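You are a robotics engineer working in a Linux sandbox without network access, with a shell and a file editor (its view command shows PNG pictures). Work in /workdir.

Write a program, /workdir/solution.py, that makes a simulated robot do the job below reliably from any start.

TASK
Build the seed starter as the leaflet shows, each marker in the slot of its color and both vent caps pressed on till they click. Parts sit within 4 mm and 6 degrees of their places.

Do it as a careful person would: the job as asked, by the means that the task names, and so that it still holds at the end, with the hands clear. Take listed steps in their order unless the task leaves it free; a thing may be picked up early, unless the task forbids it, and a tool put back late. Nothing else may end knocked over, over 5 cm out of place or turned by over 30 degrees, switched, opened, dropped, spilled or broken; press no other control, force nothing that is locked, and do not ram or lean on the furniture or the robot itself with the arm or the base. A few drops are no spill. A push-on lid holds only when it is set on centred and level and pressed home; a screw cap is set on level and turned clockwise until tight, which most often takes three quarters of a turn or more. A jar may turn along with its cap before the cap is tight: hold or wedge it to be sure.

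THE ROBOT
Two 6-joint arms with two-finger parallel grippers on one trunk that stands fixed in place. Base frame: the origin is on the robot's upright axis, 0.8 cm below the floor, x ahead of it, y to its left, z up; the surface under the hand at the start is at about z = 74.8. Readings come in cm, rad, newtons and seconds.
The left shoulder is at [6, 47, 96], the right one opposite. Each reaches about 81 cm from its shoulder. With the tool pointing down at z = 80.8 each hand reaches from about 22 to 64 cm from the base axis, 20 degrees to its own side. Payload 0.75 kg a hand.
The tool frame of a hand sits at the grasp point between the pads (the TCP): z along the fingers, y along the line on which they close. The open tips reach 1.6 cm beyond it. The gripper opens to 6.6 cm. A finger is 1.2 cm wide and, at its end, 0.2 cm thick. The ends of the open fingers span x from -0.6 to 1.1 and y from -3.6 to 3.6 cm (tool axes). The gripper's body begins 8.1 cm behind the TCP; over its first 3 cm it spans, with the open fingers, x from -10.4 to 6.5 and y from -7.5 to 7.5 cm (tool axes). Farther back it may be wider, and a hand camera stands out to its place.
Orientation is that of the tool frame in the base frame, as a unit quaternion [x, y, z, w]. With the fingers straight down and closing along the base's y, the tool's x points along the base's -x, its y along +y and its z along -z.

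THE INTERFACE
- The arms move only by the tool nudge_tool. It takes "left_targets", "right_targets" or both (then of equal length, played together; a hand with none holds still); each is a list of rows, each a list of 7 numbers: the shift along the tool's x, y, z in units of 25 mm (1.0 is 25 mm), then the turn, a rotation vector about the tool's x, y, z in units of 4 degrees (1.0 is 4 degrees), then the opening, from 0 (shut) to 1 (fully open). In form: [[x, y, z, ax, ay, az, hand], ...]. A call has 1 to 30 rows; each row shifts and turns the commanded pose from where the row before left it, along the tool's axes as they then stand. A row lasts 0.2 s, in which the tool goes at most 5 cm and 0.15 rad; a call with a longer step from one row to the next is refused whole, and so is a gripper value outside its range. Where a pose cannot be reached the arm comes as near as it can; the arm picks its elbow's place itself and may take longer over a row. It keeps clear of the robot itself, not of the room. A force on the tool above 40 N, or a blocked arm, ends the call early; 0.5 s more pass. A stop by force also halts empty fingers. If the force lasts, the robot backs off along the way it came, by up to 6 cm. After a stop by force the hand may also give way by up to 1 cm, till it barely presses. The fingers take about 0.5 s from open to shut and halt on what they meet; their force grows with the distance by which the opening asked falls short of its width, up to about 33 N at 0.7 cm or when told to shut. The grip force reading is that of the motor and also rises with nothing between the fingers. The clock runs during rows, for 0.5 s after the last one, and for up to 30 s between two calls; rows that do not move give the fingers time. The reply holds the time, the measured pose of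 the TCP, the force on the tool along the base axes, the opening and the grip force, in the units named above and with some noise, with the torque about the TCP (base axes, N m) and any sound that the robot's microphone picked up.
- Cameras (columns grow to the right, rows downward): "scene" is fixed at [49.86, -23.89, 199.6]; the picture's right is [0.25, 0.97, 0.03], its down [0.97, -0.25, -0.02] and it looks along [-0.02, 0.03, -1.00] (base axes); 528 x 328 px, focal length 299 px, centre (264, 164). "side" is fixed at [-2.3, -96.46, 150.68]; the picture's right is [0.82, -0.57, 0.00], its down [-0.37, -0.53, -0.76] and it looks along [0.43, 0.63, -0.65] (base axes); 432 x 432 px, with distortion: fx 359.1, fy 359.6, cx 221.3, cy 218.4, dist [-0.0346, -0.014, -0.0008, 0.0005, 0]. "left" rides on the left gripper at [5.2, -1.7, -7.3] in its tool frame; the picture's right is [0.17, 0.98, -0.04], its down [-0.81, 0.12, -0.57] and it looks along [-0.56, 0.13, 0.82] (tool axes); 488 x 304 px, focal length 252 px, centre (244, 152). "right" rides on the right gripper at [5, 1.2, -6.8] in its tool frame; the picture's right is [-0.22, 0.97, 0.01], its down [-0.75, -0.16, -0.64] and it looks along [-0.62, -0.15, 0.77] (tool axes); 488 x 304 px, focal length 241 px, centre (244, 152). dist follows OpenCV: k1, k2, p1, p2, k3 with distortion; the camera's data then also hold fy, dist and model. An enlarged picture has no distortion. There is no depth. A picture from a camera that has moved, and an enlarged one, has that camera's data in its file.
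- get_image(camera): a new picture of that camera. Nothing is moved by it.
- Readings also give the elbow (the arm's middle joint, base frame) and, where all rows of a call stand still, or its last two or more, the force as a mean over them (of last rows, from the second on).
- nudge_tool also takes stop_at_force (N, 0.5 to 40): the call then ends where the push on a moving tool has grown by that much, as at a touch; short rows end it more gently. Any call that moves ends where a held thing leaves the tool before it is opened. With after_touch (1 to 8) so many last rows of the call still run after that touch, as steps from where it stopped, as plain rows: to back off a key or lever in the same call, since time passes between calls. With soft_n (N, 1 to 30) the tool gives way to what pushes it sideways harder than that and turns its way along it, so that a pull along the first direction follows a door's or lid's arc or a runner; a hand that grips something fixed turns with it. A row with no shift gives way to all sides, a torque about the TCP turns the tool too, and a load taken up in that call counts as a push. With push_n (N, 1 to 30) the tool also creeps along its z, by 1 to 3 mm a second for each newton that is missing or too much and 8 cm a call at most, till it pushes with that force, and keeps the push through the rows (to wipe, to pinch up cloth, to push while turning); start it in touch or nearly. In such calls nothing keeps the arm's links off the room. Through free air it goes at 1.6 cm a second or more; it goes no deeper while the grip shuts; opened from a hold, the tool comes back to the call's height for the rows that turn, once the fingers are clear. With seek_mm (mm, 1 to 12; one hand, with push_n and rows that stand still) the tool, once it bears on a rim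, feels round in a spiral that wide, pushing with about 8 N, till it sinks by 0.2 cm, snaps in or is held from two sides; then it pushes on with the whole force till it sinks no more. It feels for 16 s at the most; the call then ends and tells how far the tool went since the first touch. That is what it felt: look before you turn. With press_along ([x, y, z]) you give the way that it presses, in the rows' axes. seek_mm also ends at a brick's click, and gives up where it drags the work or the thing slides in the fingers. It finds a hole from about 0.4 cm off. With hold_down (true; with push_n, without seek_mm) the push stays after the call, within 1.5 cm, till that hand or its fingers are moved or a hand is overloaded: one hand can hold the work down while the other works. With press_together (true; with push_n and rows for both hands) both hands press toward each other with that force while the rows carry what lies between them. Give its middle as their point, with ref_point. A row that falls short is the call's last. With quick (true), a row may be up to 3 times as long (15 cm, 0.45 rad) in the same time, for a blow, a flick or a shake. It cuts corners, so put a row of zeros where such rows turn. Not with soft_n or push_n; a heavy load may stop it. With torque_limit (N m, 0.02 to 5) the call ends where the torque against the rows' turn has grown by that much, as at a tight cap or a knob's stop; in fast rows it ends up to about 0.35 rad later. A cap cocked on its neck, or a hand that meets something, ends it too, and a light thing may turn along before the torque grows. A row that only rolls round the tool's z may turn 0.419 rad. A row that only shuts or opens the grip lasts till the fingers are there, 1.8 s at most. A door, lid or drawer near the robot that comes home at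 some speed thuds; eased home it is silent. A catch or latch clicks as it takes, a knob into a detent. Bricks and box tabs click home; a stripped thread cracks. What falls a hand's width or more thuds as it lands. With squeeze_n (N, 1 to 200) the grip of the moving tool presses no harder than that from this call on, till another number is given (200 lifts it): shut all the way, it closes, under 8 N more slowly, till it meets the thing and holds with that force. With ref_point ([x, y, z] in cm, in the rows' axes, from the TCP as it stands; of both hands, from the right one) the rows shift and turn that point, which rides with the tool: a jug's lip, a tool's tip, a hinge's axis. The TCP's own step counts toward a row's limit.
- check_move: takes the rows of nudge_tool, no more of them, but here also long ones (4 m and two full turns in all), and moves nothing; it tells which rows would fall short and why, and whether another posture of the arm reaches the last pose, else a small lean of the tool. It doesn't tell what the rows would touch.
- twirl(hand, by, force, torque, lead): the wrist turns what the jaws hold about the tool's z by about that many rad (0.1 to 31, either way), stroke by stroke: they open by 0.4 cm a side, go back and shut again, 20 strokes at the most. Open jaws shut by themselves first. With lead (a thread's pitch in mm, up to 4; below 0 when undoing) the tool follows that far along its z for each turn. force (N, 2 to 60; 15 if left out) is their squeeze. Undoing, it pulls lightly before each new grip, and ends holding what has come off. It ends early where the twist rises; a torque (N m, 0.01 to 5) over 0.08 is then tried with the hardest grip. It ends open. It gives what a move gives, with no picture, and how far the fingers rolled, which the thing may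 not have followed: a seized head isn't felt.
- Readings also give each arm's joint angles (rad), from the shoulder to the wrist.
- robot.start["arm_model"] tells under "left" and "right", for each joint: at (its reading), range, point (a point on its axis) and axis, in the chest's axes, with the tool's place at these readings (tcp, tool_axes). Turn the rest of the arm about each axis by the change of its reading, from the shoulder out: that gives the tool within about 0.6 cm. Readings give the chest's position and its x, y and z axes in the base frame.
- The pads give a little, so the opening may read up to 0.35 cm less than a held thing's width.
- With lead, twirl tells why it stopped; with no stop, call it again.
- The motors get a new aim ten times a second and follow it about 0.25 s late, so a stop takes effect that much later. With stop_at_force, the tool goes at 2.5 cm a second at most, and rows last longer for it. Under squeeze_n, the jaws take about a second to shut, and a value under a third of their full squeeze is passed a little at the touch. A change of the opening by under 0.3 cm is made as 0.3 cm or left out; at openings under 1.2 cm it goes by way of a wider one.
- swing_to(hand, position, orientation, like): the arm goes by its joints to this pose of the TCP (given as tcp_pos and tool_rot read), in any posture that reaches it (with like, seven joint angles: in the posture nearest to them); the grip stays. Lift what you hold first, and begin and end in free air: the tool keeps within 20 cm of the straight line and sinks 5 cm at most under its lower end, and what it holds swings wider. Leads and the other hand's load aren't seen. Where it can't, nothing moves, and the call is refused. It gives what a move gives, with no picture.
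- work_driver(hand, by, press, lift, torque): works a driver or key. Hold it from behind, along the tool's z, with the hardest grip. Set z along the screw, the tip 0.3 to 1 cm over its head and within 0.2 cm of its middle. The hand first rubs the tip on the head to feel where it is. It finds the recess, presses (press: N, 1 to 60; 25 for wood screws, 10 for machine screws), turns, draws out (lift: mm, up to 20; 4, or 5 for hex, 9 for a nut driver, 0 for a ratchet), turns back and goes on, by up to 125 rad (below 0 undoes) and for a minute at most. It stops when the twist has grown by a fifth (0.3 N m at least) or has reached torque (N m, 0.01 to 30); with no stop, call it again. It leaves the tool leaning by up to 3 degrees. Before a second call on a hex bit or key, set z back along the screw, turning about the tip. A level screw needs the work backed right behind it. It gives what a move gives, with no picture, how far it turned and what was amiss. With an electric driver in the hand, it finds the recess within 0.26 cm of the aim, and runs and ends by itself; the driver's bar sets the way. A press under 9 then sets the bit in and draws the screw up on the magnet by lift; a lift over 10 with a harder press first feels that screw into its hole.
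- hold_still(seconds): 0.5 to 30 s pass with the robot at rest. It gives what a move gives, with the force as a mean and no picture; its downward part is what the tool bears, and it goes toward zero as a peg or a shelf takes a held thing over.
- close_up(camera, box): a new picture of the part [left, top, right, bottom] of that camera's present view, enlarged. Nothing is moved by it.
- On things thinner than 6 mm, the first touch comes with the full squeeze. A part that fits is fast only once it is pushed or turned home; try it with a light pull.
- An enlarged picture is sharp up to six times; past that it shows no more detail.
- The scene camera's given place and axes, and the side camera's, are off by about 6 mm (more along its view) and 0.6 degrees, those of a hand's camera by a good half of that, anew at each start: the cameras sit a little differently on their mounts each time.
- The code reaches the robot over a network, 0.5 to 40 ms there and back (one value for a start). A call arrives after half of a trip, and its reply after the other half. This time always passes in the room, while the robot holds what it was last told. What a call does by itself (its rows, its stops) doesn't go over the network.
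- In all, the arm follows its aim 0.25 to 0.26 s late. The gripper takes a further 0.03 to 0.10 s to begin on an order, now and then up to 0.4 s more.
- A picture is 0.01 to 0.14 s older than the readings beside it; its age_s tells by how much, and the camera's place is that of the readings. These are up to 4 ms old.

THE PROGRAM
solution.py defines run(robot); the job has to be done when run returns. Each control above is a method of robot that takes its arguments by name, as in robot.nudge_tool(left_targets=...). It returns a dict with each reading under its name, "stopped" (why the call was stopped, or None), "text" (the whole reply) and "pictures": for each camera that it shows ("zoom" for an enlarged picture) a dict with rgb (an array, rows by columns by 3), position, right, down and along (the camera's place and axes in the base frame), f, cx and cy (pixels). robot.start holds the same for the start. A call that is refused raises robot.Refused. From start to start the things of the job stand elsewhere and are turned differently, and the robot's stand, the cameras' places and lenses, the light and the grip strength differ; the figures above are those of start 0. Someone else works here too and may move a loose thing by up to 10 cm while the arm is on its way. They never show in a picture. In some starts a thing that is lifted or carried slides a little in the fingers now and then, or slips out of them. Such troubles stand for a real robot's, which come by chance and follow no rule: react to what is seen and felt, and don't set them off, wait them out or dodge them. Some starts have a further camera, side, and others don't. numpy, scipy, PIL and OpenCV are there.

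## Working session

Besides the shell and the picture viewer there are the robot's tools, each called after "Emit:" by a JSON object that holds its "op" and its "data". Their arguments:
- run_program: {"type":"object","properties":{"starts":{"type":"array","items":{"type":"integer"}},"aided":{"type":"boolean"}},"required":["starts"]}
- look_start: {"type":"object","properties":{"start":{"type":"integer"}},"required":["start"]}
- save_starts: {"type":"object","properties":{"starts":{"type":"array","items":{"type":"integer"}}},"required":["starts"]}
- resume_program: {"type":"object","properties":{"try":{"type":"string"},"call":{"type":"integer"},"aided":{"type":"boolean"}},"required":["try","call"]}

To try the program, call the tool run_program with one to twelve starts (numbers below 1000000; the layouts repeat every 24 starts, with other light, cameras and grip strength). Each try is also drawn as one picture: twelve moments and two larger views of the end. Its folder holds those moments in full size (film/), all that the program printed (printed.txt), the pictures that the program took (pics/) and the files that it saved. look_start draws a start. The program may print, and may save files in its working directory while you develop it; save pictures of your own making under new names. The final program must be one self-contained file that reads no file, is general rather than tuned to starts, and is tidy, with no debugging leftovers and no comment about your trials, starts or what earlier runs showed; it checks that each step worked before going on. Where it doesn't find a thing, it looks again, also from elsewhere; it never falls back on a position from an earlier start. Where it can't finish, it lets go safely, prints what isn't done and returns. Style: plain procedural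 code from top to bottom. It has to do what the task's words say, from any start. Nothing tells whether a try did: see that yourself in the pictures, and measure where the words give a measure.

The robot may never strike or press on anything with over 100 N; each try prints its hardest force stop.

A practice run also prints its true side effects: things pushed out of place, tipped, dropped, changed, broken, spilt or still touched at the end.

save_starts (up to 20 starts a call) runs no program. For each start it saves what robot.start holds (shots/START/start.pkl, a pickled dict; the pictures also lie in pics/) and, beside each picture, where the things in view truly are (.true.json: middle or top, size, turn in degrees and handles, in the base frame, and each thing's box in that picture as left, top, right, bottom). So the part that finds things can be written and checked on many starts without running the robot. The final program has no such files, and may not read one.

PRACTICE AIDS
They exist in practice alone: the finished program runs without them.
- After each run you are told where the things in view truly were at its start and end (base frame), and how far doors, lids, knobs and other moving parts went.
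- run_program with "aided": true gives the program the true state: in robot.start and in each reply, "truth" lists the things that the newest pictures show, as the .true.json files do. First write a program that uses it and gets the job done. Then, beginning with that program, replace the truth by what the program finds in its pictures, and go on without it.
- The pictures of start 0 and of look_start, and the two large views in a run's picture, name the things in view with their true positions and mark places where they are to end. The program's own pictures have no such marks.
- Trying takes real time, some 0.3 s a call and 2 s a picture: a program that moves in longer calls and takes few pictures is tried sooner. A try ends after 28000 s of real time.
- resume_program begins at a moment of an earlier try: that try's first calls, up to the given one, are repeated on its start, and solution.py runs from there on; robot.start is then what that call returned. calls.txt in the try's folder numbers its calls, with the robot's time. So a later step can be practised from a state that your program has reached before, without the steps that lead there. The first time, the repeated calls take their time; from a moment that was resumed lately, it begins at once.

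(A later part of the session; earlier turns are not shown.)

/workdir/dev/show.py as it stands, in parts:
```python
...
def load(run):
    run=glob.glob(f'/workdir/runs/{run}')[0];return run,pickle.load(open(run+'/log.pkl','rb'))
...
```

```bash
cd /workdir && cat src/e_plan.py src/f_travel.py
```

```text
# ---------------------------------------------------------------- planning grips and paths

# For each kind of part, in the leaflet's order: what takes it, where, at what height, and how deep it goes in.
SEATS = {
    "leg": ("reservoir", SOCKETS, 0.3, 1.5), "deck": ("reservoir", [(0, 0)], 4.35, 1.2),
    "pot": ("deck", HOLES, -3.87, 4.37), "marker": ("deck", SLOTS, 0.5, 1.18),
    "dome": ("deck", [(0, 0)], 0.5, 0.6), "cap": ("dome", RINGS, 7.25, 0.8),
}
APPROACH = {kind: (5.6 if kind == "dome" else seat[3]) + 2 for kind, seat in SEATS.items()}
PINCH = np.array([0.3, 0.0, 0.9])
HOVER = pose(-4.5 * UP)
KNUCKLES = np.array([(0, 2.3, -9), (0, -2.3, -9)])
LEANS = np.arange(-6, 10) * 0.125
RELAY_COST = 2.0
MAP_CORNER, MAP_CELLS, CELL = np.array([-30.0, -100.0]), (650, 950), 0.2
HAND_BODY = np.array([(x, y, -7.9) for x in (-1.9, 0, 1.9) for y in np.linspace(-7.5, 7.5, 9)]
                     + [(x, y, -9.6) for x in (-10.5, -8.5, -6.5, -4) for y in (-2.3, 0, 2.3)]
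                     + [(x, y, z) for x in (4, 6.2) for y in (-2.5, 0, 2.5) for z in (-6.8, -9)]
                     + [(x, y, z) for x in (-2.6, 0, 2.6) for y in (-5, -2.5, 0, 2.5, 5) for z in (-5.5,)]
                     + [(x, y, z) for x in (-3, 3) for y in (-3, 3) for z in (-14, -20)])


def pose_of(thing):
    return pose_of(thing["host"]) @ thing["seat"] if thing.get("host") else thing["pose"]


def put(thing, T):
    """Note where a thing is; whatever it is built into goes with it."""
    if thing.get("host"):
        put(thing["host"], T @ inv(thing["seat"]))
    else:
        thing["pose"] = T


def all_of(world, *kinds):
    return [thing for thing in world["things"] if thing["kind"] in kinds]


def loose(world, *kinds):
    return [thing for thing in all_of(world, *kinds) if not thing.get("host")]


def seat_poses(world, kind):
    _, places, height, _ = SEATS[kind]
    return [sized(world, flat(x, y, height)) for x, y in places]


def suits(thing, number):
    return thing["kind"] != "marker" or thing["colour"] == COLOURS[number]


def symmetries(kind):
    return swivel(np.arange(24) * np.pi / 12 if kind in ("leg", "pot", "cap") else np.array([0, np.pi]))


def grips_for(world, kind):
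    """Ways to hold a part. Each lists tool poses in the part's frame that are alike by the part's symmetry."""
    crosswise = np.pi / 2
    holds = {  # where the pads pinch, turn of the hand, width between the pads, drawback
        "leg": [((0, 0, 3.25), 0, 1.4, 0)], "pot": [((0, 0, 5.7), 0, 5.0, 0)], "cap": [((0, 0, 1.0), 0, 3.1, 0)],
        "marker": [((0, 0, 4.6), 0, 0.3, 0)],
        "deck": [((0, 0, 1.7), 0, 0.8, 0), ((0, 0, 1.7), crosswise, 5.0, 0.6)],
        "dome": [((0, 0, 8.4), 0, 1.5, 0), ((0, 0, 8.4), crosswise, 4.3, 0.5)],
        "reservoir": [((x, 9.1, 1.9), 0, 0.6, abs(x) / 25) for x in (-9, -4.5, 0, 4.5, 9)]
        + [((12.6, y, 1.9), crosswise, 0.6, abs(y) / 25) for y in (-6.5, 0, 6.5)],
    }[kind]
    best_view = {"leg": 0.3, "marker": 0.2, "cap": 0.2}.get(kind, 0.1)
    grips = []
    for (point, yaw, width, drawback), lean in itertools.product(holds, LEANS):
        grip = hand_pose(np.multiply(point, world["scale"]), yaw, lean) @ pose(-PINCH)
        blind = kind in ("leg", "marker") and lean < 0
        grips.append({"poses": symmetries(kind) @ grip, "width": width * world["scale"],
                      "cost": drawback + blind + (6 if kind == "marker" else 2.5) * (lean - best_view) ** 2})
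    return grips


def map_cells(points):
    return ((points[..., :2] - MAP_CORNER) / CELL).round().astype(np.int32).clip(0, np.array(MAP_CELLS, np.int32) - 1)


def map_value(grid, points):
    cells = map_cells(points)
    return grid[cells[..., 0], cells[..., 1]]


def paint(grid, corners, value):
    return cv2.fillConvexPoly(grid, cv2.convexHull(map_cells(corners)[:, ::-1].copy()), float(value))


def widened(grid, reach):
    return cv2.dilate(grid, cv2.getStructuringElement(cv2.MORPH_ELLIPSE, (2 * round(reach / CELL) + 1,) * 2))


def lumps_of(world, thing):
    return [carry(pose_of(thing), lump * world["scale"]) for lump in LUMPS[thing["kind"]]]


def map_room(world, leaflet):
    """Heights of what is fixed, and the part of the table that the things standing on it prove to be there."""
    corners = np.vstack([lump for thing in world["things"] for lump in lumps_of(world, thing)])
    world["top"] = widened(paint(np.zeros(MAP_CELLS, np.uint8), corners, 1), 0.6)
    trunk = block(20, 59, [83.5], x=-5)
    room = paint(np.full(MAP_CELLS, world["table"], np.float32), trunk, 83.5)
    if leaflet is not None:
        a, b, c, _ = cv2.boxPoints(cv2.minAreaRect(np.float32(leaflet[:, :2])))
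        back = max([unit(b - a), unit(a - b), unit(c - b), unit(b - c)], key=lambda way: way[0])
        depth = (np.moveaxis(np.indices(MAP_CELLS), 0, -1) * CELL + MAP_CORNER) @ back - (leaflet[:, :2] @ back).min()
        sheet = paint(np.zeros(MAP_CELLS, np.uint8), np.vstack([leaflet[:, :2], leaflet[:, :2] + 25 * back]), 1)
        room += np.float32(sheet * np.clip(1.2 * depth, 0, 25))
    open_air = paint(np.ones(MAP_CELLS, np.uint8), np.vstack([corners, trunk]), 0)
    room[cv2.distanceTransform(open_air, cv2.DIST_L2, 3) * CELL > 10] = 130
    world["room"] = room


def height_maps(world, without=None):
    """Heights of everything, widened a little for the fingers, and more and more for the hand."""
    heights = np.zeros(MAP_CELLS, np.float32)
    lumps = [lump for thing in world["things"] if thing is not without for lump in lumps_of(world, thing)]
    for lump in sorted(lumps, key=lambda lump: lump[:, 2].max()):
        paint(heights, lump, lump[:, 2].max())
    return [widened(np.maximum(heights, world["room"]), reach) for reach in (0.2, 0.7, 1.4)]


def headroom(heights, poses, points):
    points = carry_all(poses, points)
    return (points[..., 2] - map_value(heights, points)).min(-1)


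def finger_points(opening):
    shares = np.array([0, 0.12, 0.25, 0.4, 0.6, 0.8, 1])[:, None, None]
    return np.vstack([((1 - shares) * part["corners"][:4] + shares * part["corners"][4:]).reshape(-1, 3) for part in finger_shape(opening)])


def trunk_room(poses):
    """How far the hand is above the margin that the robot keeps around its trunk."""
    knuckles = carry_all(poses, KNUCKLES)
    return np.where(knuckles[..., 0] < 22.6, knuckles[..., 2] - 92, np.inf).min(-1)


def strain(arm, poses):
    """How awkward tool poses are for an arm; endless where it cannot take them."""
    q = angles_for(arm, poses)
    room = np.minimum(q - LOWEST, HIGHEST - q)
    cost = 6 * (np.clip(0.35 - room, 0, None) ** 2).sum(-1) + 0.05 * q[..., 3] ** 2 + 0.02 * q[..., 5] ** 2 + 1.5 * burden(q)[..., 3] ** 2
    return np.where((room.min(-1) < 0) | (trunk_room(poses) < 0), np.inf, cost)


def hand_cost(arm, maps, poses, opening, lift):
    """Cost of working at these tool poses with the jaws so far open, and of lifting from them."""
    cost = np.maximum.reduce([strain(arm, poses), strain(arm, poses @ HOVER), strain(arm, raised(poses, lift))])
    able = np.isfinite(cost)
    if able.any():
        fingers = finger_points(min(opening, FULL_OPENING))
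        clear = (headroom(maps[0], poses[able], fingers) > 0.05) & (headroom(maps[2], poses[able], HAND_BODY) > 0.5)
        tight = (headroom(maps[1], poses[able], fingers) < 0.05) * 0.5 + (headroom(maps[2], poses[able], fingers) < 0.05) * 0.15
        cost[able] += np.where(clear, tight, np.inf)
    return cost


def cost_table(world, maps, grips, places, slack, lift):
    """Costs by place, arm, grip and pose of that grip."""
    return np.stack([np.stack([hand_cost(arm, maps, np.array(places)[:, None] @ grip["poses"], grip["width"] + slack, lift)
                               + grip["cost"] / 2 for grip in grips], 1) for arm in world["arms"]], 1)


def best_transfer(world, thing, grips, start, end, place):
    """The cheapest arm and grip for taking a thing to a place, given the cost tables of both ends."""
    total = start.min(-1) + end.min(-1)
    a, g = np.unravel_index(total.argmin(), total.shape)
    return {"cost": total[a, g], "thing": thing, "arm": world["arms"][a], "grip": grips[g]["poses"][start[a, g].argmin()],
            "width": grips[g]["width"], "place": place}


def free_spots(world, thing, maps):
    """Poses in which a thing can stand on the table with room around it."""
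    large = thing["kind"] in ("deck", "dome")
    x, y, yaw = np.meshgrid(np.arange(20, 70, 3.0), np.arange(-70, 60, 3.0), np.arange(0, 3.1, 0.26) if large else 0)
    spots = flat(x.ravel(), y.ravel(), world["table"], yaw.ravel())
    half = LUMPS[thing["kind"]][0].max(0) * world["scale"] + (0 if large else 0.8)
    under = carry_all(spots, np.array([(u, v, 0) for u in np.linspace(-1, 1, 13) for v in np.linspace(-1, 1, 9)]) * half)
    vacant = (maps[2] < world["table"] + 0.2) & (world["top"] > 0) & (world["reserved"] == 0)
    return spots[map_value(vacant, under).all(-1)]


def plan_relay(world, thing, places):
    """Plan to stand a thing on a free spot from which some arm can take it to one of the places."""
    maps, grips = height_maps(world, thing), grips_for(world, thing["kind"])
    spots = free_spots(world, thing, maps)
    if not len(spots):
        return {"cost": np.inf}
    way = size(spots[:, :2, 3] - pose_of(thing)[:2, 3]) + size(spots[:, :2, 3] - np.mean(places, 0)[:2, 3])
    nearest = np.argsort(way)[:150]
    start = cost_table(world, maps, grips, [pose_of(thing)], 1.8, 3)[0]
    end = cost_table(world, maps, grips, places, 0.8, APPROACH[thing["kind"]]).min((0, -1))
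    between = cost_table(world, maps, grips, spots[nearest], 1.8, 3)
    total = (start.min(-1) + between.min(-1)).min((1, 2)) + (end + between.min(-1)).min((1, 2)) + way[nearest] / 60
    plan = best_transfer(world, thing, grips, start, between[total.argmin()], spots[nearest[total.argmin()]])
    return dict(plan, cost=total.min() + RELAY_COST, number=None)


def plan_next(world, kind, numbers):
    """Plan the next move toward filling the seats with these numbers."""
    host, grips = all_of(world, SEATS[kind][0])[0], grips_for(world, kind)
    places = [pose_of(host) @ seat_poses(world, kind)[number] for number in numbers]
    plans = []
    for thing in loose(world, kind):
        maps = height_maps(world, thing)
        start = cost_table(world, maps, grips, [pose_of(thing)], 1.8, 3)[0]
        ends = cost_table(world, maps, grips, places, 0.8, APPROACH[kind])
        plans.append([dict(best_transfer(world, thing, grips, start, end, place), number=number)
                      for number, end, place in zip(numbers, ends, places)])
    costs = [[min(plan["cost"], 2 * RELAY_COST) if suits(plan["thing"], plan["number"]) else 99 for plan in row] for row in plans]
    matched = [plans[row][column] for row, column in zip(*linear_sum_assignment(costs)) if costs[row][column] < 99] if plans else []
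    for plan in sorted(matched, key=lambda plan: (plan["cost"] > 2 * RELAY_COST, plan["arm"]["parked"], -plan["cost"])):
        if plan["cost"] > 2 * RELAY_COST:
            plan = min(plan, plan_relay(world, plan["thing"], [places[numbers.index(plan["number"])]]), key=lambda plan: plan["cost"])
        if np.isfinite(plan["cost"]):
            return plan
    return None


def reach_cost(arm, wrists):
    """A quick stand-in for strain that goes by the wrist's distance alone."""
    spare = sum(arm["links"][:2]) - size(wrists - arm["shoulder"])
    return np.where(spare < 1.8, np.inf, np.clip(1 - spare / 6, 0, 1) ** 2)


def building_cost(world, sites):
    """How hard the whole job would be with the reservoir at each of these sites."""
    total, frames = np.zeros(len(sites)), {"reservoir": sites}
    for kind, (host, *_) in SEATS.items():
        grips, seats, things = grips_for(world, kind), seat_poses(world, kind), loose(world, kind)
        frames[kind] = frames[host] @ seats[0]
        ends = np.zeros((len(sites), len(seats), 2, len(grips)))
        for (n, seat), (a, arm), (g, grip) in itertools.product(enumerate(seats), enumerate(world["arms"]), enumerate(grips)):
            wrists = (raised(seat, APPROACH[kind]) @ grip["poses"] @ pose(-arm["links"][2] * UP))[:, :3, 3]
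            ends[:, n, a, g] = reach_cost(arm, carry_all(frames[host], wrists)).min(-1) + grip["cost"] / 2
        detour = ends.min((2, 3)) + {"marker": 30, "deck": 12, "dome": 8}.get(kind, RELAY_COST)
        costs = np.zeros((len(sites), len(things), len(seats)))
        for row, thing in enumerate(things):
            start = cost_table(world, height_maps(world, thing), grips, [pose_of(thing)], 1.8, 3)[0].min(-1)
            costs[:, row] = np.minimum((ends + start).min((2, 3)), detour).clip(0, 40)
            costs[:, row, [not suits(thing, number) for number in range(len(seats))]] = 99
        total += [table[linear_sum_assignment(table)].sum() for table in costs]
    return total


def plan_site(world):
    """Where to slide the reservoir so that the arms reach all its seats, and the small things in the way."""
    reservoir, half = all_of(world, "reservoir")[0], np.array([13.0, 9.5]) * world["scale"]
    x, y, yaw = np.meshgrid(np.arange(-24, 7, 1.5), np.arange(-18, 19, 1.5), np.arange(-7, 8) * 0.2)
    moves = np.c_[x.ravel(), y.ravel(), yaw.ravel()]
    here = np.r_[reservoir["pose"][:2, 3], yaw_of(reservoir["pose"])]
    ways = here + np.linspace(0, 1, 9)[:, None] * moves[:, None]
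    ways = flat(ways[..., 0], ways[..., 1], world["table"], ways[..., 2])
    cost = size(moves * [1, 1, 15]) / 25 + moves.any(1) * 1.5
    cost[moves.any(1) & ~map_value(world["top"], carry_all(ways[:, -1], block(*half - 1.5, [0]))).all(-1)] = np.inf
    ways, cost = ways[np.isfinite(cost)], cost[np.isfinite(cost)]
    others, backward, blocks = [thing for thing in world["things"] if thing is not reservoir and not thing.get("host")], inv(ways), []
    for thing in others:
        beyond = abs(carry_all(backward, lumps_of(world, thing)[0])[..., :2]) - half + 1
        gaps = size(beyond.clip(0)).min(-1) - 1
        blocks.append(gaps.min(1) < min(1.3, gaps[0, 0] - 0.1))
        cost += np.where(blocks[-1], RELAY_COST if thing["kind"] in ("leg", "pot", "cap") else np.inf, 0)
    able = np.flatnonzero(np.isfinite(cost))
    cost[able] += building_cost(world, ways[able, -1])
    grips = grips_for(world, "reservoir")
    for index in np.argsort(cost)[:min(len(able), 60)]:
        if np.allclose(ways[index, 0], ways[index, -1]):
            break
        staying = [thing for thing, blocked in zip(others, blocks) if not blocked[index]]
        table = cost_table(world, height_maps(dict(world, things=staying)), grips, ways[index], 1.8, 1).max(0)
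        a, g, k = np.unravel_index(table.argmin(), table.shape)
        if table.min() < 2:
            return {"thing": reservoir, "arm": world["arms"][a], "grip": grips[g]["poses"][k], "width": grips[g]["width"],
                    "way": ways[index], "blocking": [thing for thing, blocked in zip(others, blocks) if blocked[index]]}
    return None


# ---------------------------------------------------------------- getting about


def hand_points(world, arm):
    """The outer points of a hand and of what it holds, in the tool's frame."""
    points = [HAND_BODY, finger_points(jaw_width(arm)), finger_points(max(jaw_width(arm), arm["opening"]))]
    if arm["load"]:
        points += [carry(arm["hold"], lump * world["scale"] * [share, share, 1])
                   for lump in LUMPS[arm["load"]["kind"]] for share in (1, 0.75, 0.5, 0.25)]
    return np.vstack(points)


def cross_over(world, arm, goal):
    """Rise, swing across above everything and come down at the goal, keeping a load low and over the table."""
    heights, points = height_maps(world)[2], hand_points(world, arm)
    arc = tool_at(arm, np.linspace(arm["q"], angles_for(arm, goal, LOWEST[2]), 50))
    inward = (arm["shoulder"] - arc[:, :3, 3]) * [1, 1, 0] * np.sin(np.linspace(0, np.pi, len(arc)))[:, None]
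    ways = []
    for tuck in (0, 0.07, 0.15, 0.25, 0.35, -0.1, -0.25, -0.5):
        way = arc.copy()
        way[:, :3, 3] += tuck * inward
        spare = np.minimum(headroom(heights, way, points), trunk_room(way))
        floor = min((way[:, 2, 3] - spare).max() + 2, world["table"] + 36)
        way[:, 2, 3] = np.maximum(way[:, 2, 3], floor)
        exposed = 1 - map_value(world["top"], way[:, :3, 3]).mean() if arm["load"] else 0
        ways.append((floor + 15 * abs(tuck) + 30 * exposed + 40 * np.isinf(strain(arm, way)).mean(), way))
    way = min(ways, key=lambda option: option[0])[1]
    stride = 3 if arm["load"] else 4.2
    return follow(arm, paced(arm, line(arc[0], way[0]), stride) + paced(arm, way, stride) + paced(arm, line(way[-1], goal), 2.5))


def step_over(world, arm, goal):
    """Go straight to a goal that is about above or below the tool, else across."""
    tool = tool_at(arm)
    near = size((goal - tool)[:2, 3]) + 8 * size(turn_of(inv(tool) @ goal)) < 2.2
    return glide(arm, goal, stride=1.2) if near else cross_over(world, arm, goal)


def park(world, arm):
    """Fold an arm between the shoulders, where it hides nothing from the scene camera."""
    sign = np.sign(arm["shoulder"][1])
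    for _ in range(2):
        if not arm["parked"]:
            arm["parked"] = cross_over(world, arm, hand_pose(arm["shoulder"] * [1, 1, 0] + [0, -25 * sign, 102], -sign * np.pi / 2))


def travel(world, arm, goal):
    for other in world["arms"]:
        if other is not arm:
            park(world, other)
    return cross_over(world, arm, goal)
```

```bash
cd /workdir && cat src/g_look.py src/h_calib.py src/z_log.py; cat mk s t
```

```text
# ---------------------------------------------------------------- looking

AMOUNTS = {"leg": 4, "pot": 6, "cap": 2}
LARGE = ("reservoir", "deck", "dome")


def close_up(world, camera, picture, pixel, zoom):
    span = np.array(picture["rgb"].shape[1::-1]) / zoom
    corner = np.clip(pixel - span / 2, 0, span * (zoom - 1))
    reply = world["robot"].close_up(camera=camera, box=[*corner.tolist(), *(corner + span).tolist()])
    return dict(make_picture(reply["pictures"]["zoom"]), place=picture["place"])


def overview(world):
    """A sharp picture of the whole table from above, with both arms out of the way."""
    for arm in world["arms"]:
        park(world, arm)
    scene = world["scene"]
    zoom = DOTS * (scene["place"][2, 3] - world["table"]) / scene["f"]
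    stride = 0.98 * np.array(scene["rgb"].shape[1::-1]) / zoom
    ground = np.insert(CORNER + np.mgrid[2:EXTENT[0] - 6:2, 2:EXTENT[1] - 2:2].reshape(2, -1).T, 2, world["table"], axis=1)
    pixels = project(scene, ground)
    pixels = pixels[within(scene, pixels, 0)]
    cells = np.unique((pixels - pixels.min(0)) // stride, axis=0)
    view = top_view([close_up(world, "scene", scene, pixels.min(0) + (cell + 0.5) * stride, zoom) for cell in cells], world["table"])
    contrast_maps(view)
    return view


def built_on(world, host):
    """Everything that is built into a part, directly or not."""
    return [thing for child in world["things"] if child.get("host") is host for thing in [child] + built_on(world, child)]


def showing(world, thing):
    """The shape of what shows of a part that is in its seat."""
    sunk = SEATS[thing["kind"]][3] if thing["kind"] in ("leg", "pot", "marker") else 0
    return above(shape_of(world, thing), sunk * world["scale"])


def with_pots(world, host):
    """The shape of a part with the pots that are in it, which sit true enough to go by."""
    pots = [pot for pot in all_of(world, "pot") if pot.get("host") is host]
    return shape_of(world, host) + [part for pot in pots for part in moved(shape_of(world, pot)[1:], pot["seat"])]


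def hide_built(world, picture, host):
    for thing in built_on(world, host):
        if thing["kind"] != "pot":
            hide(picture, showing(world, thing), pose_of(thing))


def forget(world, thing):
    world["things"] = [other for other in world["things"] if other is not thing]


def accounted(world, kind):
    return all_of(world, kind) + [arm["load"] for arm in world["arms"] if arm["load"] and arm["load"]["kind"] == kind]


def uncovered(world, view):
    mask = np.zeros(view["rgb"].shape[:2], np.uint8)
    for thing in world["things"] + world["decoys"]:
        mask |= covered(view, [np.vstack(LUMPS[thing["kind"]]) * world["scale"]], pose_of(thing))
    return cv2.dilate(mask, np.ones((5, 5))) == 0


def recheck(world, view, thing, radius=0.8):
    """Look from above for a thing near where it is believed to be."""
    T = pose_of(thing)
    upright = thing["kind"] not in LARGE and tilt_of(T) < 0.5
    view = dict(view, screens=list(view["screens"]))
    if radius < 2:
        hide_built(world, view, thing)
    found = locate([view], with_pots(world, thing), T, (radius, radius, 0.05, 0.002, 0.002, 0.002 if upright else radius / 8), radius,
                   (0.0,) if upright else np.arange(-2 * round(radius), 2 * round(radius) + 1) * 0.03, pivot=pose(T[:3, 3]))
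    if found["share"] > 0.45:
        put(thing, found["pose"])
    return found["share"] > 0.45


def survey_large(world, view):
    for kind in LARGE:
        if not accounted(world, kind):
            thing = {"kind": kind}
            found = find_dome(world, view, uncovered(world, view)) if kind == "dome" else find_frame(world, view, thing)
            if found:
                world["things"].append(dict(thing, pose=found["pose"]))


def survey_small(world, view, free, kinds, image, radius):
    lacking = {kind: AMOUNTS[kind] - len(accounted(world, kind)) for kind in kinds}
    if any(lacking.values()):
        finds = find_small(world, view, free & uncovered(world, view), image, [{"kind": kind} for kind in kinds if lacking[kind]], radius)
        for kind in kinds:
            world["things"] += [found for found in finds if found["kind"] == kind][:lacking[kind]]


def survey_markers(world, view, free):
    colours = [colour for colour in COLOURS if colour not in [thing["colour"] for thing in accounted(world, "marker")]]
    found = colours and find_rack(world, view, free & uncovered(dict(world, things=all_of(world, *LARGE, *AMOUNTS)), view), colours)
    if found:
        rack, holders = found
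        if not all_of(world, "rack"):
            world["things"].append({"kind": "rack", "pose": rack})
        for colour, (holder, _) in holders.items():
            world["things"].append({"kind": "marker", "colour": colour, "pose": rack @ sized(world, flat((holder - 2.5) * RACK_PITCH, 0, RACK_FLOOR))})


def survey(world, view=None):
    """Bring the places of all things up to date, and look for those that are missing."""
    view = view or overview(world)
    stack = [thing for thing in all_of(world, *LARGE) if thing.get("host") or built_on(world, thing)]
    if stack:
        top = max(stack, key=lambda thing: LARGE.index(thing["kind"]))
        if not recheck(world, view, top):
            recheck(world, view, top, 12)
    for thing in loose(world, *LARGE, *AMOUNTS, "marker"):
        if not built_on(world, thing) and (thing["kind"] == "marker" or not recheck(world, view, thing)):
            forget(world, thing)
    survey_large(world, view)
    free = view["table"].copy()
    leaflet = find_leaflet(world, view, free & uncovered(world, view))
    if leaflet is not None:
        free &= covered(view, [leaflet], np.eye(4)) == 0
    survey_small(world, view, free, ["pot"], view["clay"], 2.5)
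    survey_markers(world, view, free)
    survey_small(world, view, free, ["leg", "cap"], view["pale"], 1.2)
    map_room(world, leaflet)


def look_down(world, arm, point):
    """An enlarged picture by the scene camera around a point at which this arm works."""
    scene = world["scene"]
    picture = close_up(world, "scene", scene, project(scene, point), len(scene["rgb"]) * size(point - scene["place"][:3, 3]) / scene["f"] / 36)
    elbow = pose(arm["shoulder"]) @ swivel(arm["q"][0]) @ swivel(arm["q"][1], 1) @ pose(arm["links"][0] * UP)
    hide(picture, [piece(block(3.5, 3.5, [-arm["links"][0], 4]), None)], elbow)
    hide(picture, [piece(block(3.5, 3.5, [-4, arm["links"][1] + 4]), None)], elbow @ swivel(arm["q"][2], 1))
    hide(picture, [piece(HAND_BODY, None)] + finger_shape(arm["width"], 7.5), tool_at(arm))
    return picture


def mount_camera(arm):
    """Learn how the camera sits on the hand from where the fingers show in its picture."""
    data = arm["robot"].start["pictures"][arm["side"]]
    picture = make_picture(dict(data, rgb=np.maximum(data["rgb"], 0.55 * np.percentile(data["rgb"], 80))))
    arm["bracket"] = picture["place"] = inv(forward(arm, arm["q"])) @ picture["read"]
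    finds = [fit([picture], finger_shape(arm["width"]), pose(shift), (0.4, 0.4, 0.4, 0.006, 0.006, 0.006), (12, 6, 3, 2), np.eye(4))
             for shift in itertools.product((-0.5, 0, 0.5), repeat=3)]
    arm["mount"] = inv(max(finds, key=lambda found: found["count"] * found["share"])["pose"]) @ arm["bracket"]
    arm["view"] = dict(picture, place=arm["mount"])


def look(world, arm, detail=None):
    """A picture by a hand's camera and, around a point of interest, an enlarged one."""
    pictures = [make_picture(world["robot"].get_image(camera=arm["side"])["pictures"][arm["side"]])]
    arm["q"] = inverse(arm, pictures[0]["read"] @ inv(arm["bracket"]))
    pictures[0]["place"] = tool_at(arm) @ arm["mount"]
    if detail is not None:
        pictures.append(close_up(world, arm["side"], pictures[0], project(pictures[0], detail), 2.5))
    for picture in pictures:
        hide(picture, finger_shape(jaw_width(arm), 7.5), tool_at(arm))
    return pictures


# ---------------------------------------------------------------- learning the errors of arms and cameras

TABLE_GUESS = 74.8
SCENE_DOUBT = np.array([0.5, 0.5, 0.9, 0.008, 0.008, 0.008, 1.5])


def dropped(eye, seen, height):
    """The level pose at this height that lies on the same ray from the eye as the pose seen."""
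    ray = eye[:3, :3] @ seen[:3, 3]
    return flat(*eye[:3, 3] + ray * (height - eye[2, 3]) / ray[2], yaw_of(eye @ seen))


def calibrate(world, sightings):
    """Fit the errors of the arms and of the scene camera, the table's height and the parts' size to the sightings."""
    scene, doubt = world["scene"], np.r_[ARM_DOUBT, ARM_DOUBT, SCENE_DOUBT]
    from_above = inv(scene["place"])
    yardstick = from_above @ all_of(world, "reservoir")[0]["pose"]

    def unpack(x):
        *arm_errors, rest = np.split(x * doubt, [len(ARM_DOUBT), 2 * len(ARM_DOUBT)])
        eye, table = scene["read"] @ pose(rest[:3], rest[3:6]), TABLE_GUESS + rest[6]
        distances = [size((dropped(*view[:1], yardstick, view[1]) - view[0])[:3, 3]) for view in ((eye, table), (scene["place"], world["table"]))]
        return arm_errors, eye, table, world["scale"] * distances[0] / distances[1]

    def misfit(x):
        arm_errors, eye, table, scale = unpack(x)
        misses = [x]
        for arm, errors in zip(world["arms"], arm_errors):
            own = [sighting for sighting in sightings if sighting["arm"] is arm]
            if own:
                cameras = tool_at(arm, np.array([sighting["q"] for sighting in own]), errors) @ arm["mount"]
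                expected = inv(cameras) @ [dropped(eye, from_above @ sighting["thing"]["pose"], table) for sighting in own]
                expected[:, :3, 3] *= [[sighting["scale"] / scale] for sighting in own]
                miss = twist(expected @ inv([sighting["seen"] for sighting in own]))
                miss = np.einsum("nij,nj->ni", [sighting["trust"] for sighting in own], miss)
                misses.append((miss / (1 + (size(miss) / 6) ** 2)[:, None] ** 0.25).ravel())
        return np.concatenate(misses)

    world["errors"] = least_squares(misfit, world["errors"], ftol=1e-3, max_nfev=15).x
    arm_errors, eye, table, scale = unpack(world["errors"])
    for arm, errors in zip(world["arms"], arm_errors):
        arm["errors"] = errors
    for thing in world["things"]:
        foot = flat(*thing["pose"][:2, 3], world["table"])
        thing["pose"] = dropped(eye, from_above @ foot, table) @ inv(foot) @ thing["pose"]
    scene["place"], world["table"], world["scale"] = eye, table, scale


def viewpoints(world, arm, count):
    """Poses, as unlike as can be, from which the hand's camera has one of the large parts in view."""
    heights = np.maximum(widened(height_maps(world)[2], 2), world["table"] + 8)
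    options = []
    for thing, yaw, lean, distance in itertools.product(all_of(world, *LARGE), np.arange(0, 6.2, 0.52), (-0.35, 0, 0.35, 0.7), (23, 31)):
        T = hand_pose(thing["pose"][:3, 3] + (thing["kind"] == "dome") * 4 * UP, yaw, lean)
        T = T @ pose(-carry(arm["mount"], distance * unit([0, -0.25, 1])))
        if strain(arm, T) < 0.9 and headroom(heights, T, hand_points(world, arm)) > 3:
            options.append((thing, T))
    if not options:
        return []
    spots = angles_for(arm, np.array([T for _, T in options])) * [3, 2.5, 1.5, 0.8, 1, 0.35]
    order = [size(spots - np.median(spots, axis=0)).argmin()]
    while len(order) < min(count, len(options)):
        order.append(size(spots[:, None] - spots[order]).min(1).argmax())
    for k in range(1, len(order)):
        order[k:] = sorted(order[k:], key=lambda index: size((spots[index] - spots[order[k - 1]]) * [1, 1, 1, 1, 1, 3]))
    return [options[index] for index in order]


def sight(world, arm, thing, radius):
    """Measure a large part with the hand's camera, for the calibration."""
    pictures, shape = look(world, arm), shape_of(world, thing)
    slack = (5, 5, 5, 0.2, 0.2, 0.3)
    found = locate(pictures, shape, thing["pose"], slack, radius, np.linspace(-0.05, 0.05, 2 * round(radius) + 1) * radius)
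    found = locate(pictures, shape, found["pose"], slack)
    if found["share"] < 0.55 or found["count"] < 80:
        return None
    seen = inv(pictures[0]["place"]) @ found["pose"]
    turn = seen[:3, :3]
    lever = np.block([[turn, np.cross(seen[:3, 3], turn.T).T], [0 * turn, turn]])
    scatter = lever @ inv(found["weight"] + np.eye(6)) @ lever.T + np.diag(np.repeat([0.05, 0.002], 3) ** 2)
    return {"arm": arm, "q": arm["q"], "thing": thing, "seen": seen, "scale": world["scale"], "trust": np.linalg.cholesky(inv(scatter)).T}


def get_bearings(world):
    """Find the parts, then show the large ones to both hands until the arms' errors are known."""
    for arm in world["arms"]:
        mount_camera(arm)
        measure_play(arm)
    for _ in range(3):
        view = overview(world)
        world["scale"] = find_scale(world, view)
        if world["scale"]:
            break
    else:
        return False
    survey(world, view)
    sightings = []
    for _ in range(3):
        lacking = [arm for arm in world["arms"] if sum(sighting["arm"] is arm for sighting in sightings) < 6]
        if not lacking:
            break
        for arm in lacking:
            for thing, T in viewpoints(world, arm, 9):
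                if travel(world, arm, T):
                    sighting = sight(world, arm, thing, 2 if sum(other["arm"] is arm for other in sightings) > 3 else 5)
                    if sighting:
                        sightings.append(sighting)
                        calibrate(world, sightings)
        survey(world)
        sightings = [sighting for sighting in sightings if any(sighting["thing"] is thing for thing in world["things"])]
        calibrate(world, sightings)
    return bool(sightings)




import pickle as _pickle, time as _time, traceback as _tb, sys as _sys
np.set_printoptions(precision=2, suppress=True, linewidth=200)
_G = {}
class _Logged:
    def __init__(s, robot):
        s.r = robot; s.start = dict(robot.start, **_G.get('start', {})); s.Refused = robot.Refused; s.log = []; s.notes = []; s.fits = []; s.lines = []; s.worlds = []
    def __getattr__(s, name):
        def f(**kw):
            t = _time.time()
            try: r = getattr(s.r, name)(**kw)
            except s.Refused as e:
                s.log.append(dict(name=name, kw=kw, refused=str(e))); _say('REFUSED', e); raise
            rec = {k: v for k, v in r.items() if k != 'pictures'}
            rec['pictures'] = {c: {a: b for a, b in p.items() if a != 'rgb'} for c, p in r.get('pictures', {}).items()}
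            s.log.append(dict(name=name, kw=kw, r=rec, dt=_time.time() - t))
            for p in r.get('pictures', {}).values(): p['id'] = len(s.log)
            if name == 'nudge_tool':
                odd = [l for l in r['text'].split('\n') if not l.startswith(('clock', 'left_', 'right_', 'chest', 'left joints', 'right joints', 'stops so'))]
                if odd: _say('  TEXT', ' | '.join(odd).replace('tool went since the first touch', '').replace('stopped in row ', 'stop ').replace(' and bears again, or is held from two sides', '')[:200])
            return r
        return f
def _say(*a):
    L = _G['L']; L.lines.append('%d %s' % (len(L.log), ' '.join(('%.2f' % x) if isinstance(x, (float, np.floating)) else ' '.join(str(x).split()).replace('[ ', '[').replace(' ]', ']') if isinstance(x, np.ndarray) else str(x) for x in a)))
def _wrap(name):
    def deco(g):
        if name in globals():
            f = globals()[name]
            globals()[name] = lambda *a, **k: g(f, *a, **k)
    return deco
@_wrap('make_picture')
def _(f, data): return dict(f(data), id=data.get('id'))
@_wrap('locate')
def _(f, pictures, shape, T, *a, **k):
    r = f(pictures, shape, T, *a, **k)
    if pictures[0].get('id'):
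        who = _sys._getframe(2).f_code.co_name; L = _G['L']
        L.fits.append(dict(who=who, at=len(L.log), pics=[dict(id=p['id'], place=p['place'], screens=list(p['screens'])) for p in pictures], shape=shape, T=T, a=a, k=k, r=r))
        d = twist(inv(T) @ r['pose'])
        if who not in ('inspect_load', '<genexpr>'): _say('    fit#%d' % (len(L.fits) - 1), who, r['share'], r['count'], d[:3], np.degrees(d[3:]).round(1))
    return r
@_wrap('inspect_load')
def _(f, world, arm, *a):
    h = arm['hold']; n = len(_G['L'].fits); r = f(world, arm, *a); d = twist(inv(h) @ arm['hold']); F = _G['L'].fits
    k = min(range(n, len(F)), key=lambda k: abs(F[k]['r']['pose'] - tool_at(arm) @ arm['hold']).sum())
    _say('    fit#%d' % k, 'load' if k == n else 'SLID', F[k]['r']['share'], F[k]['r']['count'], d[:3], np.degrees(d[3:]).round(1)); return r
def _snap(world):
    w = {k: v for k, v in world.items() if k not in ('robot', 'scene', 'room', 'top', 'reserved')}
    w['arms'] = [{k: v for k, v in a.items() if k not in ('robot', 'view')} for a in world['arms']]; w['eye'] = world['scene']['place']
    _G['L'].worlds.append((len(_G['L'].log), _pickle.dumps(w)))
def _name(t): return t.get('colour', t['kind'])
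@_wrap('survey')
def _(f, world, *a):
    old = {id(t): (t, pose_of(t)[:3, 3].copy()) for t in world['things']}
    f(world, *a); _snap(world)
    new = [_name(t) + '(%.0f,%.0f%s)' % (*pose_of(t)[:2, 3], ' lying' * int(tilt_of(pose_of(t)) > .5)) for t in world['things'] if not any(_name(o) == _name(t) and size(p - pose_of(t)[:3, 3]) < .7 for o, p in old.values())]
    _say('SURVEY', len(world['things']), *(new if old else []))
@_wrap('least_squares')
def _(f, *a, **k):
    r = f(*a, **k); _G['ls'] = r; return r
@_wrap('get_bearings')
def _(f, world):
    _G['world'] = world
    r = f(world); n = len(world['errors'])
    _say('CAL table', world['table'], 'scale %.4f' % world['scale'], 'prior', size(world['errors']), 'tool', world['errors'][13:16], world['errors'][32:35], 'res', size(_G['ls'].fun[n:].reshape(-1, 6)).round().astype(int))
    return r
@_wrap('pick')
def _(f, world, plan):
    t = plan['thing']; _snap(world)
    _say('PICK', _name(t), plan['arm']['side'], pose_of(t)[:2, 3].round(), 'lean', np.pi - tilt_of(plan['grip']), 'w', plan['width'], 'to', plan.get('number'))
    r = f(world, plan); _say(' picked' if r else ' PICK FAILED', 'width', plan['arm']['width']); return r
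@_wrap('send')
def _(f, arm, aims, **k):
    r = f(arm, aims, **k); _G['L'].log[-1].update(aim=aims[-1], q=arm['q']); return r
for _n in ('place', 'set_down', 'slide', 'press_home'):
    @_wrap(_n)
    def _(f, *a, _n=_n):
        r = f(*a); _say(' ' + _n, 'ok' if r else 'FAILED'); return r
_run = run
def run(robot):
    L = _G['L'] = _Logged(robot); t0 = _time.time()
    try: _run(L)
    except Exception:
        _say(_tb.format_exc()[-900:]); print(_tb.format_exc()[-500:])
    finally:
        _say('END real %.0f cpu %.0f' % (_time.time() - t0, _time.process_time()))
        if 'world' in _G: _snap(_G['world'])
        st = dict(L.start); st['pictures'] = {c: dict(p) for c, p in st['pictures'].items()}
        _pickle.dump(dict(log=L.log, notes=L.notes, fits=L.fits, worlds=L.worlds, start=st), open('log.pkl', 'wb'))
        open('trace.txt', 'w').write('\n'.join(L.lines) + '\n')
#!/bin/bash
# mk [RUN_START CALL]: with arguments, the program resumes from the world noted at that call
cd /workdir; cat src/[a-y]_*.py src/z_log.py > solution.py
if [ -n "$1" ]; then python3 - "$@" >> solution.py <<'P'
import sys,pickle,zlib,base64
L=pickle.load(open('/workdir/runs/%s/log.pkl'%sys.argv[1].replace('_','_start'),'rb'))
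w=[w for n,w in L['worlds'] if n==int(sys.argv[2])][-1]
sc=dict(L['start']['pictures']['scene']);sc['rgb']=sc['rgb']*0
print('_RES=%r'%base64.b64encode(zlib.compress(pickle.dumps((w,sc,L['start']['arm_model'])))))
print('''_w,_sc,_am=_pickle.loads(__import__('zlib').decompress(__import__('base64').b64decode(_RES)))
_G['start']=dict(pictures=dict(scene=_sc),arm_model=_am)
def get_bearings(world):
    w=_pickle.loads(_w);world['scene']['place']=w.pop('eye');_G['world']=world
    for a,b in zip(world['arms'],w.pop('arms')):a.update(b);take_readings(a,a['robot'].start);a['view']=dict(make_picture(a['robot'].get_image(camera=a['side'])['pictures'][a['side']]),place=a['mount'])
    world.update(w);map_room(world,None);return True''')
P
fi
python3 -m pyflakes solution.py 2>/dev/null | grep -v "redefinition\|_" | head; python3 -c "import ast;ast.parse(open('/workdir/solution.py').read())"
#!/usr/bin/env python3
"""s RUN : one paragraph per start"""
import sys,glob,re
for d in sorted(glob.glob('/workdir/runs/%s*'%sys.argv[1].replace('_','_start')) if '_' not in sys.argv[1] else ['/workdir/runs/'+sys.argv[1].replace('_','_start')],key=lambda d:int(d.split('start')[1])):
    o=[d.split('start')[1]+':']
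    for l in open(d+'/trace.txt'):
        w=l.split()
        if len(w)<2:continue
        if w[1]=='PICK' and w[2]!='FAILED':o.append(' '+w[2][:3]+w[3][0].upper()+('>' if w[-1]=='None' else ''));at=w[0]
        elif w[1]=='pecks':o.append('.')
        elif w[1]=='felt':o.append('f')
        elif w[1]=='pressed':o.append('p')
        elif w[1]=='SURVEY':o.append(' |'+('' if w[2]=='22' else w[2]))
        elif w[1]=='NOT':o.append('[nohome@%s]'%w[0])
        elif w[1]=='seated' and w[2]=='False':o.append('[unseated@%s]'%w[0])
        elif 'FAILED' in l:o.append('[%s!@%s]'%(w[1],w[0]))
        elif 'SLID' in l:o.append('s')
        elif w[1]=='TEXT':
            if 'heard' in l:o.append('(%s)'%re.findall(r'heard: ([^|\n]*)',l)[0].strip())
            if 'left the tool' in l:o.append('[SLIP@%s]'%w[0])
            elif 'limit' in l:o.append('[%sN@%s]'%(re.findall(r'at (\d+) N',l)[0],w[0]))
            elif 'reach' in l:o.append('[reach@%s]'%w[0])
            elif not re.search('heard|sank|the (left|right) :',l):o.append('[%s@%s]'%(' '.join(w[2:12]),w[0]))
        elif w[1]=='END':o.append(' '+w[3]+'s')
        elif 'Error' in l or 'REFUSED' in l:o.append(l[:150])
    print(''.join(o),open(d+'/printed.txt').read()[:100].strip())
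#!/bin/bash
# t RUN_START from-pattern [lines] [exclude]
sed -n "/${2:-CAL}/,\$p" /workdir/runs/${1/_/_start}/trace.txt | grep -v "${4:-sight}" | cut -c1-${W:-150} | head -n ${3:-60} | sed -E 's/(-?)0\.([0-9])/\1.\2/g; s/-?0\. /0 /g; s/-?0\.\]/0]/g; s/ +/ /g; s/inspect_load/load/; s/seat_from_//; s/; the commanded pose is now the measured one/ SYNC/; s/\.\]/]/g; s/([0-9])\. /\1 /g'
```

```bash
cd /workdir && ./s 030; ls runs | tail -20; ls runs/030_start2 | head; ls dev
```

```text
1: | | | legR> capR> resR> | legR.f legR. legR.fss.f legR.f | decL. | potR. potL.[unseated@338].[unseated@353].[unseated@367].[unseated@381].[unseated@396].[unseated@411][place!@413] | potL. potL.f.f potL. potL.[unseated@535].[unseated@548].[unseated@561]. potL.fs | oraR..s... pinR.. redR. yelR. bluRs.. limRs. | domR.ff | capL..pp(snap)p capR..p(snap)p | 1804s 
2: | | | resR> | legR.ff legR.f legR.f legR.ff | decLs. | potR. potR. potR[SLIP@311][place!@311](thud) |21 potL. potL. potL. |21 |21 |21 |21 660s 
6: | | | potL> resR> | legL[place!@136] | legR.f legR. legR.ff legL. | decLs. | potL.[unseated@326].[unseated@339].[unseated@352]. potL. potL.[unseated@411].[unseated@424].[unseated@437].[unseated@450]. potL.[unseated@487]s.[unseated@500].[unseated@513].[unseated@526].[unseated@539].[unseated@552][place!@554] | potL.[unseated@591].[unseated@604].[unseated@618].[unseated@631].[unseated@644].[unseated@657][place!@659] | potL.[unseated@696].[unseated@709].[unseated@723].[unseated@736].[unseated@749].[unseated@762][place!@764] | potL. potL.[place!@829] |21 potL(thud)....f. |21 1437s 
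8: | | | potR> resR> | legR. legR.f legR.f legR. | decL. | potR. potL. potL. potL. potL. potL. | bluR.. pinR. limR.sss. redR. oraRss[nohome@607]s.sss.sss..s.s. yelRssss. | domR.f | capLss[place!@814] | capL[PICK!@838] | capL..pp(snap)p capR...p(snap)p | 1521s 
10: | | | legL> capR> capL> resR> | legR.f.ff legR.ffss.fs legR. legRss.f | decL. | potR. potR. potL. potL. potL. potL.f | oraR.. pinRsss. bluRs. limR. redR. yelR. | domR.f | capR..pp(snap)p capL[PICK!@772] | capL..(snap)p | 1449s 
11: | | | | resL> | legLs.s[place!@164]s[43N@170] | legR. legRss[place!@226] | legR.f legR.f | | 472s 
024_start6
024_start8
025_start1
025_start2
025_start6
026_start1
026_start2
026_start6
027_start1
027_start2
027_start6
028_start1
029_start0
029_start3
030_start1
030_start10
030_start11
030_start2
030_start6
030_start8
calls.txt
film
film.png
log.pkl
pics
printed.txt
solution.py
trace.txt
M.pkl
V.pkl
an1.py
an10.py
an11.py
an12.py
an2.py
an3.py
an4.py
an5.py
an6.py
an7.py
an8.py
an9.py
base0.py
cal_005_start0.pkl
cal_005_start3.pkl
cal_005_start7.pkl
dims.py
ed.py
exp2.py
exp3.py
exp4.py
exp5.py
exp6.py
exp7.py
exp8.py
exp_cal.py
fit0.py
j1.py
j10.py
j2.py
j3.py
j4.py
j5.py
j6.py
j7.py
j8.py
j9.py
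jt.py
jt2.py
k1.py
k2.py
kin0.py
m2.py
m3.py
m_finger.py
m_parts.py
mos.py
p1.py
s1.py
s2.py
s3.py
s4.py
show.py
sv24.pkl
sv25.pkl
sv26.pkl
sv27.pkl
sv28.pkl
sv29.pkl
sv30.pkl
sv31.pkl
sv32.pkl
sv33.pkl
sv34.pkl
sv35.pkl
sv36.pkl
sv37.pkl
sv38.pkl
sv39.pkl
sv40.pkl
sv41.pkl
sv42.pkl
sv43.pkl
sv44.pkl
sv45.pkl
sv46.pkl
sv47.pkl
tr.py
vis0.py
```

```bash
cd /workdir && python3 - <<'E'
import pickle,glob,numpy as np
np.set_printoptions(precision=2,suppress=True,linewidth=200)
for d in ['030_start2','030_start6','027_start6','026_start6']:
    L=pickle.load(open('runs/%s/log.pkl'%d,'rb'))
    for i,c in enumerate(L['log']):
        t=c.get('r',{}).get('text','')
        if 'left the tool' in t:
            side='left' if 'left_targets' in c['kw'] else 'right'
            print(d,i+1,[l for l in t.split('\n') if 'left the tool' in l or 'heard' in l],len(c['kw'][side+'_targets']))
            for j in range(i-5,i+1):
                e=L['log'][j]
                if e['name']=='nudge_tool':
                    rows=np.array(e['kw'].get(side+'_targets',[[0]*7]))
                    print('   ',j+1,e['r']['clock'],e['r'][side+'_tcp_pos'],e['r'][side+'_width'],e['r'][side+'_finger_force'],len(rows),(np.linalg.norm(rows[:,:3],axis=1)*2.5).round(1)[:14],e['kw'].get('squeeze_n'))
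E
```

```text
030_start2 311 ['stopped in row 6 (right hand): the held thing left the tool; the commanded pose is now the measured one'] 19
    307 429.4 [31.51, 6.85, 81.21] 6.42 0.0 4 [0.4 1.  0.5 0. ] None
    308 431.7 [31.61, 7.04, 81.27] 4.51 12.4 4 [0. 0. 0. 0.] 14
    309 433.5 [31.59, 6.92, 83.82] 4.51 12.0 6 [2.4 0.6 0.9 0.6 0.3 0. ] None
    311 436.0 [31.59, 6.79, 90.38] 1.45 0.2 19 [0.7 1.3 2.  1.3 0.7 1.2 2.1 3.  3.  3.  3.  3.  3.  3. ] None
027_start6 582 ['stopped in row 6 (left hand): the held thing left the tool; the commanded pose is now the measured one'] 6
    578 899.9 [35.92, 19.64, 78.55] 6.41 0.1 5 [0.8 0.8 0.8 0.4 0. ] None
    580 901.2 [34.87, 19.33, 77.35] 6.41 0.0 4 [0.5 0.8 0.4 0. ] None
    581 903.3 [34.75, 19.37, 77.4] 5.13 12.1 4 [0. 0. 0. 0.] 12
    582 905.9 [34.74, 19.33, 80.03] 3.31 0.1 6 [0.5 0.5 0.9 0.6 0.3 0. ] None
027_start6 606 ['stopped in row 7 (left hand): the held thing left the tool; the commanded pose is now the measured one'] 8
    602 935.1 [35.48, 6.67, 88.18] 5.11 11.0 28 [0.8 1.6 2.5 2.8 1.7 0.9 0.6 0.6 0.9 0.9 0.9 0.8 0.8 0.8] None
    605 938.3 [36.44, -2.66, 89.51] 5.17 11.9 12 [2.  1.  0.5 1.3 1.9 2.8 1.9 0.9 1.4 1.4 0.7 0. ] None
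    606 940.4 [36.9, -1.8, 86.38] 4.52 10.0 8 [0.2 0.4 0.6 0.6 0.6 0.4 0.2 0. ] None
026_start6 77 ['stopped in row 8 (left hand): the held thing left the tool; the commanded pose is now the measured one'] 8
    73 126.2 [37.41, 20.24, 81.03] 6.61 0.0 4 [0.5 0.9 0.5 0. ] None
    74 128.4 [37.46, 20.08, 81.03] 5.11 10.9 4 [0. 0. 0. 0.] 12
    75 130.1 [37.35, 20.09, 83.37] 5.11 10.8 6 [1.2 0.6 0.9 0.6 0.3 0. ] None
    77 133.3 [38.26, 25.79, 82.64] 2.05 0.1 8 [0.  1.3 1.3 1.9 1.3 0.6 1.3 0. ] None
```

```bash
cd /workdir && for s in 1 2 6 8 10 11; do echo "== $s"; grep -B0 "SLID\|PICK " runs/030_start$s/trace.txt | awk '/PICK/{p=$3} /SLID/{print p, $0}' | sed -E 's/(-?)0\.([0-9])/\1.\2/g; s/ +/ /g' | grep -v "^ora\|^yel\|^lim\|^pin\|^blu\|^red" | cut -c1-110; done; W=120 ./t 030_6 "PICK leg" 14
```

```text
== 1
leg 198 fit#89 SLID .79 88 [-.26 -1.17 .17] [-17.5 4. -.6]
leg 203 fit#93 SLID .58 46 [.2 .9 .16] [12.7 -2.9 -.3]
pot 596 fit#295 SLID .83 308 [-.39 -.31 .46] [-1.9 3.3 .3]
== 2
deck 228 fit#104 SLID .88 364 [.05 0. -.64] [.4 -.1 .2]
== 6
deck 277 fit#125 SLID .83 280 [-.07 .02 -.75] [-.2 .2 .1]
pot 492 fit#241 SLID .80 203 [-.06 -.04 -.69] [-.4 .6 -.5]
== 8
cap 807 fit#813 SLID .42 36 [.02 .1 .15] [-8.2 18.8 .4]
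cap 810 fit#817 SLID .86 91 [.05 -.06 -.17] [9.6 -18.5 .2]
== 10
leg 218 fit#84 SLID .86 76 [-.3 -.88 .06] [-15.5 5.4 -.5]
leg 223 fit#88 SLID .76 73 [.34 .8 -.11] [9.1 -3.7 -.4]
leg 239 fit#96 SLID .97 97 [-.22 -.67 .36] [-8. 2.4 .2]
leg 277 fit#122 SLID .41 53 [-2.07 -.46 .14] [-5.4 18.1 -.3]
leg 280 fit#126 SLID .58 42 [1.92 .43 .66] [5. -19. .8]
== 11
leg 138 fit#59 SLID .84 36 [.03 -.19 -.19] [3.2 3.4 -.2]
leg 150 fit#65 SLID .55 59 [-.41 .87 .58] [18.7 11.2 1.1]
leg 166 fit#80 SLID .60 25 [-.1 -.13 -.42] [2.3 6.1 .3]
leg 219 fit#101 SLID .40 53 [-1.86 -1.17 .19] [-14.2 21.3 -0.]
leg 222 fit#105 SLID 1.00 67 [1.7 1.07 .83] [14.4 -22. -1.5]
116 PICK leg left [25 -17] lean .50 w 1.47 to 1
118 fit#44 spot .93 38 [.11 .09 -.17] [-.1 -.1 0]
120 fit#45 spot .96 54 [0 -.08 -.1] [0 0 0]
122 picked width 1.31
124 fit#46 load 1.00 53 [-.01 .01 .01] [.3 0 0]
127 fit#48 load .32 44 [0 0 0] [0 0 0]
128 fit#50 recheck .92 220 [-.01 .01 0] [0 0 0]
131 fit#51 load .38 51 [0 0 0] [0 0 0]
132 fit#53 recheck .92 218 [0 0 0] [0 0 0]
135 fit#54 load .34 46 [0 0 0] [0 0 0]
136 fit#56 recheck .92 219 [-.01 0 0] [0 0 0]
136 place FAILED
138 fit#57 load .98 53 [.02 .01 .02] [.4 -.3 0]
143 set_down ok
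```

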